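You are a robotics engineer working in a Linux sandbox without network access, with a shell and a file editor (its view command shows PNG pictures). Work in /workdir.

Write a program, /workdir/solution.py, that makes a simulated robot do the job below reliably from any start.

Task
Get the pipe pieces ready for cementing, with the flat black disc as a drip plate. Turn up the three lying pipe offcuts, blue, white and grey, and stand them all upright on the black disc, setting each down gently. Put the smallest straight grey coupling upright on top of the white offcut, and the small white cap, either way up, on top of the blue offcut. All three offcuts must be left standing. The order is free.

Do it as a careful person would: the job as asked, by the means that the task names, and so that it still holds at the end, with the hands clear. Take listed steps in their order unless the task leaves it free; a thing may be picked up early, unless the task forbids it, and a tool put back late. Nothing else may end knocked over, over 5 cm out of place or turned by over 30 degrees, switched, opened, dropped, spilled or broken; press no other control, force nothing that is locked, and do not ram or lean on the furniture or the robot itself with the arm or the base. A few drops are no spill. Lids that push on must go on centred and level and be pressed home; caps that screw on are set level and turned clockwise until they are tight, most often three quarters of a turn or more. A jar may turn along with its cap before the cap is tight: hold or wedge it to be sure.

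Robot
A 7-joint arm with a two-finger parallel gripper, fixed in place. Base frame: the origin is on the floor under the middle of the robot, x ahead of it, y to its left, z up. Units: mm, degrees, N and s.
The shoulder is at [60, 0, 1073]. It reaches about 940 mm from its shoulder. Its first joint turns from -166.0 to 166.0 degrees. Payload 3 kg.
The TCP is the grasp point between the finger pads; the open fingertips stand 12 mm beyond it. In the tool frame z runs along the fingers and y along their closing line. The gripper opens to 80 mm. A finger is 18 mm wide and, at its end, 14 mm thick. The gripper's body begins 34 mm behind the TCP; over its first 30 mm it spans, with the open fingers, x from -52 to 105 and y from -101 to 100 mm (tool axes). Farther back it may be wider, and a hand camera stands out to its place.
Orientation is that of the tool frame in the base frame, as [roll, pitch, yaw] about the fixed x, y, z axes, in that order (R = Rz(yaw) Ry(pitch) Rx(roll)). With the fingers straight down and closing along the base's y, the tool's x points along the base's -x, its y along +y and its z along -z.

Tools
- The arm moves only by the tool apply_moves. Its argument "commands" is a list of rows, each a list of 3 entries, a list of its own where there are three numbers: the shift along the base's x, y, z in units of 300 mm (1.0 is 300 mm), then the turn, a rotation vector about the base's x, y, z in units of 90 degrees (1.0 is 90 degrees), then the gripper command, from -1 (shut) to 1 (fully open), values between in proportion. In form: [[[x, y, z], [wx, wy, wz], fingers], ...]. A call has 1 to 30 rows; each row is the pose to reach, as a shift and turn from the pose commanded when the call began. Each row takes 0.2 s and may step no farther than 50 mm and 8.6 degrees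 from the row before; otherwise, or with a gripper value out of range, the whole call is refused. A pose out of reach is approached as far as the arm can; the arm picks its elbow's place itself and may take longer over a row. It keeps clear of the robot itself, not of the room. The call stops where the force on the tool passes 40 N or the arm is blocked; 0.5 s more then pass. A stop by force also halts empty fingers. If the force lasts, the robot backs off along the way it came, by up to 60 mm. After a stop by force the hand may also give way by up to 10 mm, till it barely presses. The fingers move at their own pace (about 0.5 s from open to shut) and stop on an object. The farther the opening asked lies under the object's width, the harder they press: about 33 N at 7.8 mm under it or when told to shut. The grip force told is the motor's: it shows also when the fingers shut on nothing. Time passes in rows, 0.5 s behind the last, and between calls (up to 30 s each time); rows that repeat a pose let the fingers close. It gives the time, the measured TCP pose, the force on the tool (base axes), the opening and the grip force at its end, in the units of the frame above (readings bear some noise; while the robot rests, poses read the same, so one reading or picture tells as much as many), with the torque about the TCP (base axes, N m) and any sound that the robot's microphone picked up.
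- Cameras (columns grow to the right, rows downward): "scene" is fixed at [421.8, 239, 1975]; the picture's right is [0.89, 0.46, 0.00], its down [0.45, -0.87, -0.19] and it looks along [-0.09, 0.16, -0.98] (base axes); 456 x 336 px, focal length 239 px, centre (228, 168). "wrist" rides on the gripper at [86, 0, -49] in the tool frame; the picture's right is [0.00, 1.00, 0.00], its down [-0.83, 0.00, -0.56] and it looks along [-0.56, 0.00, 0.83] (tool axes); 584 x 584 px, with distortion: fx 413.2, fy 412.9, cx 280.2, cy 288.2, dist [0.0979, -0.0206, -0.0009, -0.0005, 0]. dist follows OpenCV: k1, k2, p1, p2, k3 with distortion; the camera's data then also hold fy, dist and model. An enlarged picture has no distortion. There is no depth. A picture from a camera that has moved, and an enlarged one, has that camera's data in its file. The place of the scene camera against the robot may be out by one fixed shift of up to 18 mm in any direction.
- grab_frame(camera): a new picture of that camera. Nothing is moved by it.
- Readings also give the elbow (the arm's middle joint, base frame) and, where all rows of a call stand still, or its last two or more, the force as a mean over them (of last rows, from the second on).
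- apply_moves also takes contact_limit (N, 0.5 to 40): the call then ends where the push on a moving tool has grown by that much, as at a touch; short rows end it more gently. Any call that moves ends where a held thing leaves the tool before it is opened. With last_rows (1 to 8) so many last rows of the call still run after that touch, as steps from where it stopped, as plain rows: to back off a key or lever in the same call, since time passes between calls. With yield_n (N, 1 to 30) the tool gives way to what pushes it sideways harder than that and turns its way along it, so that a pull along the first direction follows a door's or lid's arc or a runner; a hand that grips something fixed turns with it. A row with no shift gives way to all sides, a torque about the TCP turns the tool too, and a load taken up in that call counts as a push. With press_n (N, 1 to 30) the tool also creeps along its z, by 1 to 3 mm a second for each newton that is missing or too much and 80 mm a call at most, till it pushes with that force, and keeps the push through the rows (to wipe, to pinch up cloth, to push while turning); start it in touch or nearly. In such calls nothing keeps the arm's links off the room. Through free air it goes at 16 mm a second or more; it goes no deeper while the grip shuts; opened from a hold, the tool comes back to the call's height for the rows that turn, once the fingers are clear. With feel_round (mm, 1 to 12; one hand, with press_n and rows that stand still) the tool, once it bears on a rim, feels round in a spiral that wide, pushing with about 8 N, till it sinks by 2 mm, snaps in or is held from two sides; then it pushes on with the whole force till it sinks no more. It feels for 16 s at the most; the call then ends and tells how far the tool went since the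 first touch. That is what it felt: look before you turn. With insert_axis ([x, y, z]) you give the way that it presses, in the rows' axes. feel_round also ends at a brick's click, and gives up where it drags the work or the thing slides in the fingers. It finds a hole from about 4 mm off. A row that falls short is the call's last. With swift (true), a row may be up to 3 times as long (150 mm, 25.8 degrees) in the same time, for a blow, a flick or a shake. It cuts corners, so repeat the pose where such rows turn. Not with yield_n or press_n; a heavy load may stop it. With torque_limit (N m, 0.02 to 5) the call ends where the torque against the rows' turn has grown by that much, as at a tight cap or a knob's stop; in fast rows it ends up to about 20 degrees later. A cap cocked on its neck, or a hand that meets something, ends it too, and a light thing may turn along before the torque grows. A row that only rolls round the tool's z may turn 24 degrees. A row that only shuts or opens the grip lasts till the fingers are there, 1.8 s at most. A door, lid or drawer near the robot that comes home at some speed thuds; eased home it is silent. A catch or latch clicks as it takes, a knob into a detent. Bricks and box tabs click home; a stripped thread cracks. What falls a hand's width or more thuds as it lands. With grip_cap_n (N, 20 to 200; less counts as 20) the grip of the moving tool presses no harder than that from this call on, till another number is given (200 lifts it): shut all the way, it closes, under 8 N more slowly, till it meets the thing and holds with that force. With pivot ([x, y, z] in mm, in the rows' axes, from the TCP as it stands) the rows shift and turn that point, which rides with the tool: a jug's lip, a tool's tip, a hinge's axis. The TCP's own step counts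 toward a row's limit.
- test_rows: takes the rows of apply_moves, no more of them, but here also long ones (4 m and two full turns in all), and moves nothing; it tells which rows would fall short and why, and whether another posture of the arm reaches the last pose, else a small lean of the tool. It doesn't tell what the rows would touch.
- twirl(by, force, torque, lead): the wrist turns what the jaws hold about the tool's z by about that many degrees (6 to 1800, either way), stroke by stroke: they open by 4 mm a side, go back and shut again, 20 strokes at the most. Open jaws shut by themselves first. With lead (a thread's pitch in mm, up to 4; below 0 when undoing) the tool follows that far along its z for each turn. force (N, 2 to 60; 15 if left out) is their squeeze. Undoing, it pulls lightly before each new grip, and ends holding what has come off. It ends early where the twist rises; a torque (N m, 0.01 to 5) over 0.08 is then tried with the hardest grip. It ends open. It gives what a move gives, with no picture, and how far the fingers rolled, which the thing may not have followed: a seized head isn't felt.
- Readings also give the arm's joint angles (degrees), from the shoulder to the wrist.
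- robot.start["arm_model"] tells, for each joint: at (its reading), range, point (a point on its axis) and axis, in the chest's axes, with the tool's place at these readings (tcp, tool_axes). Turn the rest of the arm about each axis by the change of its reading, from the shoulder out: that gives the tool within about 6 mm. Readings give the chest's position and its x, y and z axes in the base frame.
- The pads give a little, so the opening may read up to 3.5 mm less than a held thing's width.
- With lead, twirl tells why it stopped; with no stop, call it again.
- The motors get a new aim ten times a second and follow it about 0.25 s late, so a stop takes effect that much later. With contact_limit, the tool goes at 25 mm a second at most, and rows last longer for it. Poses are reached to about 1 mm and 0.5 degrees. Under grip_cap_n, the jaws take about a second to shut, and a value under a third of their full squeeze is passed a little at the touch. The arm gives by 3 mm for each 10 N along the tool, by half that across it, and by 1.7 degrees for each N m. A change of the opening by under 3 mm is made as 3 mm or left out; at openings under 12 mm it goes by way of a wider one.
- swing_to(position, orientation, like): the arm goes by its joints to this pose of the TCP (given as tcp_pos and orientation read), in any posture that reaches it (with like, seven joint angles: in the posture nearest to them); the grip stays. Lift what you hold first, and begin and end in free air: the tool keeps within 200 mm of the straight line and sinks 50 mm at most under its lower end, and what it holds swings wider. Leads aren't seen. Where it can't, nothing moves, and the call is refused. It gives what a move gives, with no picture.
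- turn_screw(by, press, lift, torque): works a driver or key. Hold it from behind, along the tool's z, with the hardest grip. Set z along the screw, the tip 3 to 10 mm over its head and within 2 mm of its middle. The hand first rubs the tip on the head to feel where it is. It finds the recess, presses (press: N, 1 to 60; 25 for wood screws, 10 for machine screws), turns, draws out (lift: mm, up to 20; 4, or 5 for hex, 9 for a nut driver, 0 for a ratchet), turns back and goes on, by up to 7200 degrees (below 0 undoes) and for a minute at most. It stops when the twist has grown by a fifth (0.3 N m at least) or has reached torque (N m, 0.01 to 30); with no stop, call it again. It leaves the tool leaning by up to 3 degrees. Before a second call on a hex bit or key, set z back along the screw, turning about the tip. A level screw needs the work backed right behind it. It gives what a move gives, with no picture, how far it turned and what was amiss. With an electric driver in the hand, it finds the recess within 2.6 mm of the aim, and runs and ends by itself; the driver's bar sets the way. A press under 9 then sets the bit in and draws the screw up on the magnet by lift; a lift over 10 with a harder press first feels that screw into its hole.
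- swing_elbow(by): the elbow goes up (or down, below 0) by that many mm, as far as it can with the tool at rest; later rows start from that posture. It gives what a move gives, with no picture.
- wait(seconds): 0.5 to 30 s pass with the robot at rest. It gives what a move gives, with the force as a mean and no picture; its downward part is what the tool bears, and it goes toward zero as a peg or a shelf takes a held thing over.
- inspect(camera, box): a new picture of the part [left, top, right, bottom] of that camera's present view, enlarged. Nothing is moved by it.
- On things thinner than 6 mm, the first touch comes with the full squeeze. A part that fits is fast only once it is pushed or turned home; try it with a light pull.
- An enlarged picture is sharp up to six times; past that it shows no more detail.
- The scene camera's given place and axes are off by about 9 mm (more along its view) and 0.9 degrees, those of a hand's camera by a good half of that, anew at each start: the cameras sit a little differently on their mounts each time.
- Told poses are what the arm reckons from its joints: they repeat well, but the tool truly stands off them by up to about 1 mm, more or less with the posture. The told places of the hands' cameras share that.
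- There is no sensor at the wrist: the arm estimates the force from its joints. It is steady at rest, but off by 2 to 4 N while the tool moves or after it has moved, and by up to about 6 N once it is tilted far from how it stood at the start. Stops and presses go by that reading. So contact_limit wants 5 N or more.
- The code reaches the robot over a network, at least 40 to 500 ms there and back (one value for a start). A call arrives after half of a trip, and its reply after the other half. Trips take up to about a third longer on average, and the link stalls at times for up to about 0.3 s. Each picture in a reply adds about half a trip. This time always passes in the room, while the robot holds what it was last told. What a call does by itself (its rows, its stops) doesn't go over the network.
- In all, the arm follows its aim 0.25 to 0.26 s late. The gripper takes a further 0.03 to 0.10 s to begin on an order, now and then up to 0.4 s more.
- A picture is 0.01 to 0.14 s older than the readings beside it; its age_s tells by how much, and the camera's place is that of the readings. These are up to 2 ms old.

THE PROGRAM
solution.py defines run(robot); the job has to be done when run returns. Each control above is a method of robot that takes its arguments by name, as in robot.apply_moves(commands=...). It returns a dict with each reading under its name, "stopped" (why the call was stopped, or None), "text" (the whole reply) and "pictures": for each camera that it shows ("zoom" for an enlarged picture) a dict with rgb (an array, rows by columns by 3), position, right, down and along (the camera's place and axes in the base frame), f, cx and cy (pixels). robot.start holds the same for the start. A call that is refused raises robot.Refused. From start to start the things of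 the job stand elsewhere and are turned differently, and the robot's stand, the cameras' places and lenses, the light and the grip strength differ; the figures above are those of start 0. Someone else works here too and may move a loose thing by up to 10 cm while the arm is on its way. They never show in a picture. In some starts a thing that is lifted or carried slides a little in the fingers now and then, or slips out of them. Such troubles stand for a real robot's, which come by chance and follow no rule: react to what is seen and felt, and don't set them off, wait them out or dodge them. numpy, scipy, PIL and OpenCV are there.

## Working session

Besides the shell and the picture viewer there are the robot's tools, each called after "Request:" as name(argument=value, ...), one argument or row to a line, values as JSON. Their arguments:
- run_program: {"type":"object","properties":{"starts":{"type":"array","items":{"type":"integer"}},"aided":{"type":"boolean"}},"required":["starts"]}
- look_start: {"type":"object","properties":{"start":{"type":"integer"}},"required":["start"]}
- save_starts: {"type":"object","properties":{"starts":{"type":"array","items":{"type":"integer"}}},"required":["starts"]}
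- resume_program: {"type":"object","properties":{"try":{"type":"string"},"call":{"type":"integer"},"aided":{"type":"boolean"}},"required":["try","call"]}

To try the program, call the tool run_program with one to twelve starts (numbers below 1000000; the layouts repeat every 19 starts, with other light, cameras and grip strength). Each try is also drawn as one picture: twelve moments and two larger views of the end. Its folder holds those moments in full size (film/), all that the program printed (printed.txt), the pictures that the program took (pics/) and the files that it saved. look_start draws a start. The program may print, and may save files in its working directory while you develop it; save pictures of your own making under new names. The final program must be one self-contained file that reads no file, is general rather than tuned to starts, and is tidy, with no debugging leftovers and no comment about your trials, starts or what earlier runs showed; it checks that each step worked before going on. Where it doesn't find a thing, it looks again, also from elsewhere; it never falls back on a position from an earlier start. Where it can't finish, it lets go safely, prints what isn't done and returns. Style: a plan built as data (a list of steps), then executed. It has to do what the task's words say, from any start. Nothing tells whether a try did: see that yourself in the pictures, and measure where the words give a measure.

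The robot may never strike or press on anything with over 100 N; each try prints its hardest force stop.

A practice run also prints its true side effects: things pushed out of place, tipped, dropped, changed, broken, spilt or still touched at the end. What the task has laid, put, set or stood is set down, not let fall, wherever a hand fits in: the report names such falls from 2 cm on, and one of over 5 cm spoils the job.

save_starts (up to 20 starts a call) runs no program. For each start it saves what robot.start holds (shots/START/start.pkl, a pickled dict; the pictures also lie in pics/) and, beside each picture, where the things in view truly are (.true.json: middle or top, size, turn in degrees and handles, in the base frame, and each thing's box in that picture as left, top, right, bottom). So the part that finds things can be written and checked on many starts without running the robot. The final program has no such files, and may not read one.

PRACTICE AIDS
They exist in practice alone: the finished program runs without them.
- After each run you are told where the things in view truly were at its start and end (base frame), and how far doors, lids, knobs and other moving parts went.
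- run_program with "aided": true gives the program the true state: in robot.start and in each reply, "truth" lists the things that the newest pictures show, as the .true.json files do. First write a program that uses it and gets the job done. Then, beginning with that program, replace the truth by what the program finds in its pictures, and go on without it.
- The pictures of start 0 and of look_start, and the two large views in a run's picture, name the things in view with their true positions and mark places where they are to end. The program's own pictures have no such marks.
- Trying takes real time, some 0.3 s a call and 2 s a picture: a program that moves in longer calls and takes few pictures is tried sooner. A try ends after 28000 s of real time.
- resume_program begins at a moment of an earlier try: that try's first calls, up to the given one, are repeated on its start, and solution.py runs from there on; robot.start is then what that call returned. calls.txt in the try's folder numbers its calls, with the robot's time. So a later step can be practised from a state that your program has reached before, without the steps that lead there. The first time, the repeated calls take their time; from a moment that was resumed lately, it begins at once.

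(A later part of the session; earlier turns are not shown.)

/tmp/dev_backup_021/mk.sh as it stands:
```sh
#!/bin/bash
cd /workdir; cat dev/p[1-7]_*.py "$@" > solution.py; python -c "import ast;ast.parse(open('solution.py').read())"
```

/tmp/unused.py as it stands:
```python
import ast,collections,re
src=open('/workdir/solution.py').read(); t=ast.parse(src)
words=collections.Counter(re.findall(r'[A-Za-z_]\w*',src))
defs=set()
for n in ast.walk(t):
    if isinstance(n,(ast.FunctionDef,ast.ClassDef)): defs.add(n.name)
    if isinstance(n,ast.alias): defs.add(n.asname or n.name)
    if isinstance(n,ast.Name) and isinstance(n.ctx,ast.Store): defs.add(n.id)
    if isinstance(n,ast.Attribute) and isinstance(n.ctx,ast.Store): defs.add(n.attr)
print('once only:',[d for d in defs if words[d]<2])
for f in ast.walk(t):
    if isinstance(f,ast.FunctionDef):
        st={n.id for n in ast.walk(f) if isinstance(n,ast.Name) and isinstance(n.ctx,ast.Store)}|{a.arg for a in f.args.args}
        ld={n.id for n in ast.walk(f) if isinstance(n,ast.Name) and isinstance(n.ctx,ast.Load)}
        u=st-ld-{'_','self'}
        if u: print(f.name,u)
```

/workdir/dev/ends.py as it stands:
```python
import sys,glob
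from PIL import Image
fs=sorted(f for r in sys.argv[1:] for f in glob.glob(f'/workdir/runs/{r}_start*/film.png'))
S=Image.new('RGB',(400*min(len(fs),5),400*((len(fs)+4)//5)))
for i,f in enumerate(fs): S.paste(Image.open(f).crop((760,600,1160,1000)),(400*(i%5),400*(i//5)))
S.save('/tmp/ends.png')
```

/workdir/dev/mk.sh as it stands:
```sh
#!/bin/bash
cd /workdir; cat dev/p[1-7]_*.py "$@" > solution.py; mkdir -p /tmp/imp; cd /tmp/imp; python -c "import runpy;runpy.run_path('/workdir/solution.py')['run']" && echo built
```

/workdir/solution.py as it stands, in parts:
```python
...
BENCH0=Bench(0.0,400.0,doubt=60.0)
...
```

Request:
resume_program(
  try="080_start572",
  call=417,
)

```text
start 572: the program ran to its end; ended at 1279 s after 416 calls; force stops 0; side effects: none; picture: runs/081_start572/film.png
truly, at the start (base frame, mm): pipe offcut middle [510.0, -110.0, 875.0], turned -90.0 degrees; reactor disc middle [844.0, -178.0, 863.0], turned -145.0 degrees; pipe coupling middle [581.0, 350.0, 884.0], turned 178.0 degrees; pipe offcut middle [520.0, -280.0, 875.0], turned -90.0 degrees; pipe offcut middle [495.0, -450.0, 875.0], turned -90.0 degrees; end cap middle [436.0, -166.0, 868.0], turned -4.0 degrees; pipe coupling middle [523.0, 340.0, 887.0], turned -166.0 degrees; pipe coupling middle [591.0, 279.0, 892.0], turned -176.0 degrees; parts tray middle [620.0, 220.0, 915.0], turned -177.0 degrees; pipe elbow middle [688.0, 238.0, 880.0], turned 177.0 degrees; pipe elbow middle [674.0, 343.0, 877.0], turned -171.0 degrees; pipe elbow middle [686.0, 145.0, 883.0], turned -167.0 degrees; small parts bin middle [875.0, 230.0, 1200.0], turned 180.0 degrees; flare nut middle [875.0, 230.0, 1184.0], turned 160.0 degrees; small parts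 bin middle [875.0, 340.0, 1200.0], turned 180.0 degrees; small parts bin middle [875.0, 120.0, 1200.0], turned 180.0 degrees
truly, at the end (base frame, mm): pipe offcut middle [830.0, -135.0, 917.0], turned -42.0 degrees; reactor disc middle [844.0, -178.0, 863.0], turned -145.0 degrees; pipe coupling middle [832.0, -137.0, 987.0], turned -145.0 degrees; pipe offcut middle [873.0, -186.0, 907.0], turned 150.0 degrees; pipe offcut middle [831.0, -216.0, 932.0], turned 48.0 degrees; end cap middle [831.0, -214.0, 1005.0], turned -161.0 degrees; cable gland middle [875.0, -100.0, 1219.0], turned 123.0 degrees; small parts bin middle [875.0, -100.0, 1230.0], turned 180.0 degrees; flare nut middle [875.0, -210.0, 1214.0], turned 56.0 degrees; small parts bin middle [875.0, -210.0, 1230.0], turned 180.0 degrees; thread tape middle [875.0, -320.0, 1212.0], turned -64.0 degrees; small parts bin middle [875.0, -320.0, 1230.0], turned 180.0 degrees; thread tape middle [875.0, 120.0, 1182.0], turned 124.0 degrees; small parts bin middle [875.0, 120.0, 1200.0], turned 180.0 degrees; pipe elbow middle [686.0, 145.0, 883.0], turned -167.0 degrees; flare nut middle [875.0, 230.0, 1184.0], turned 160.0 degrees
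survey saw {'large coupling': [590.0, 279.0, 892.0], 'middle coupling': [522.0, 340.0, 887.0], 'blue offcut': [864.0, -232.0, 875.0], 'grey offcut': [881.0, -188.0, 900.0], 'white offcut': [839.0, -138.0, 910.0], 'white cap': [436.0, -166.0, 868.0]}
Trying again: the smallest coupling was not found.
Trying again: the smallest coupling has moved.
```

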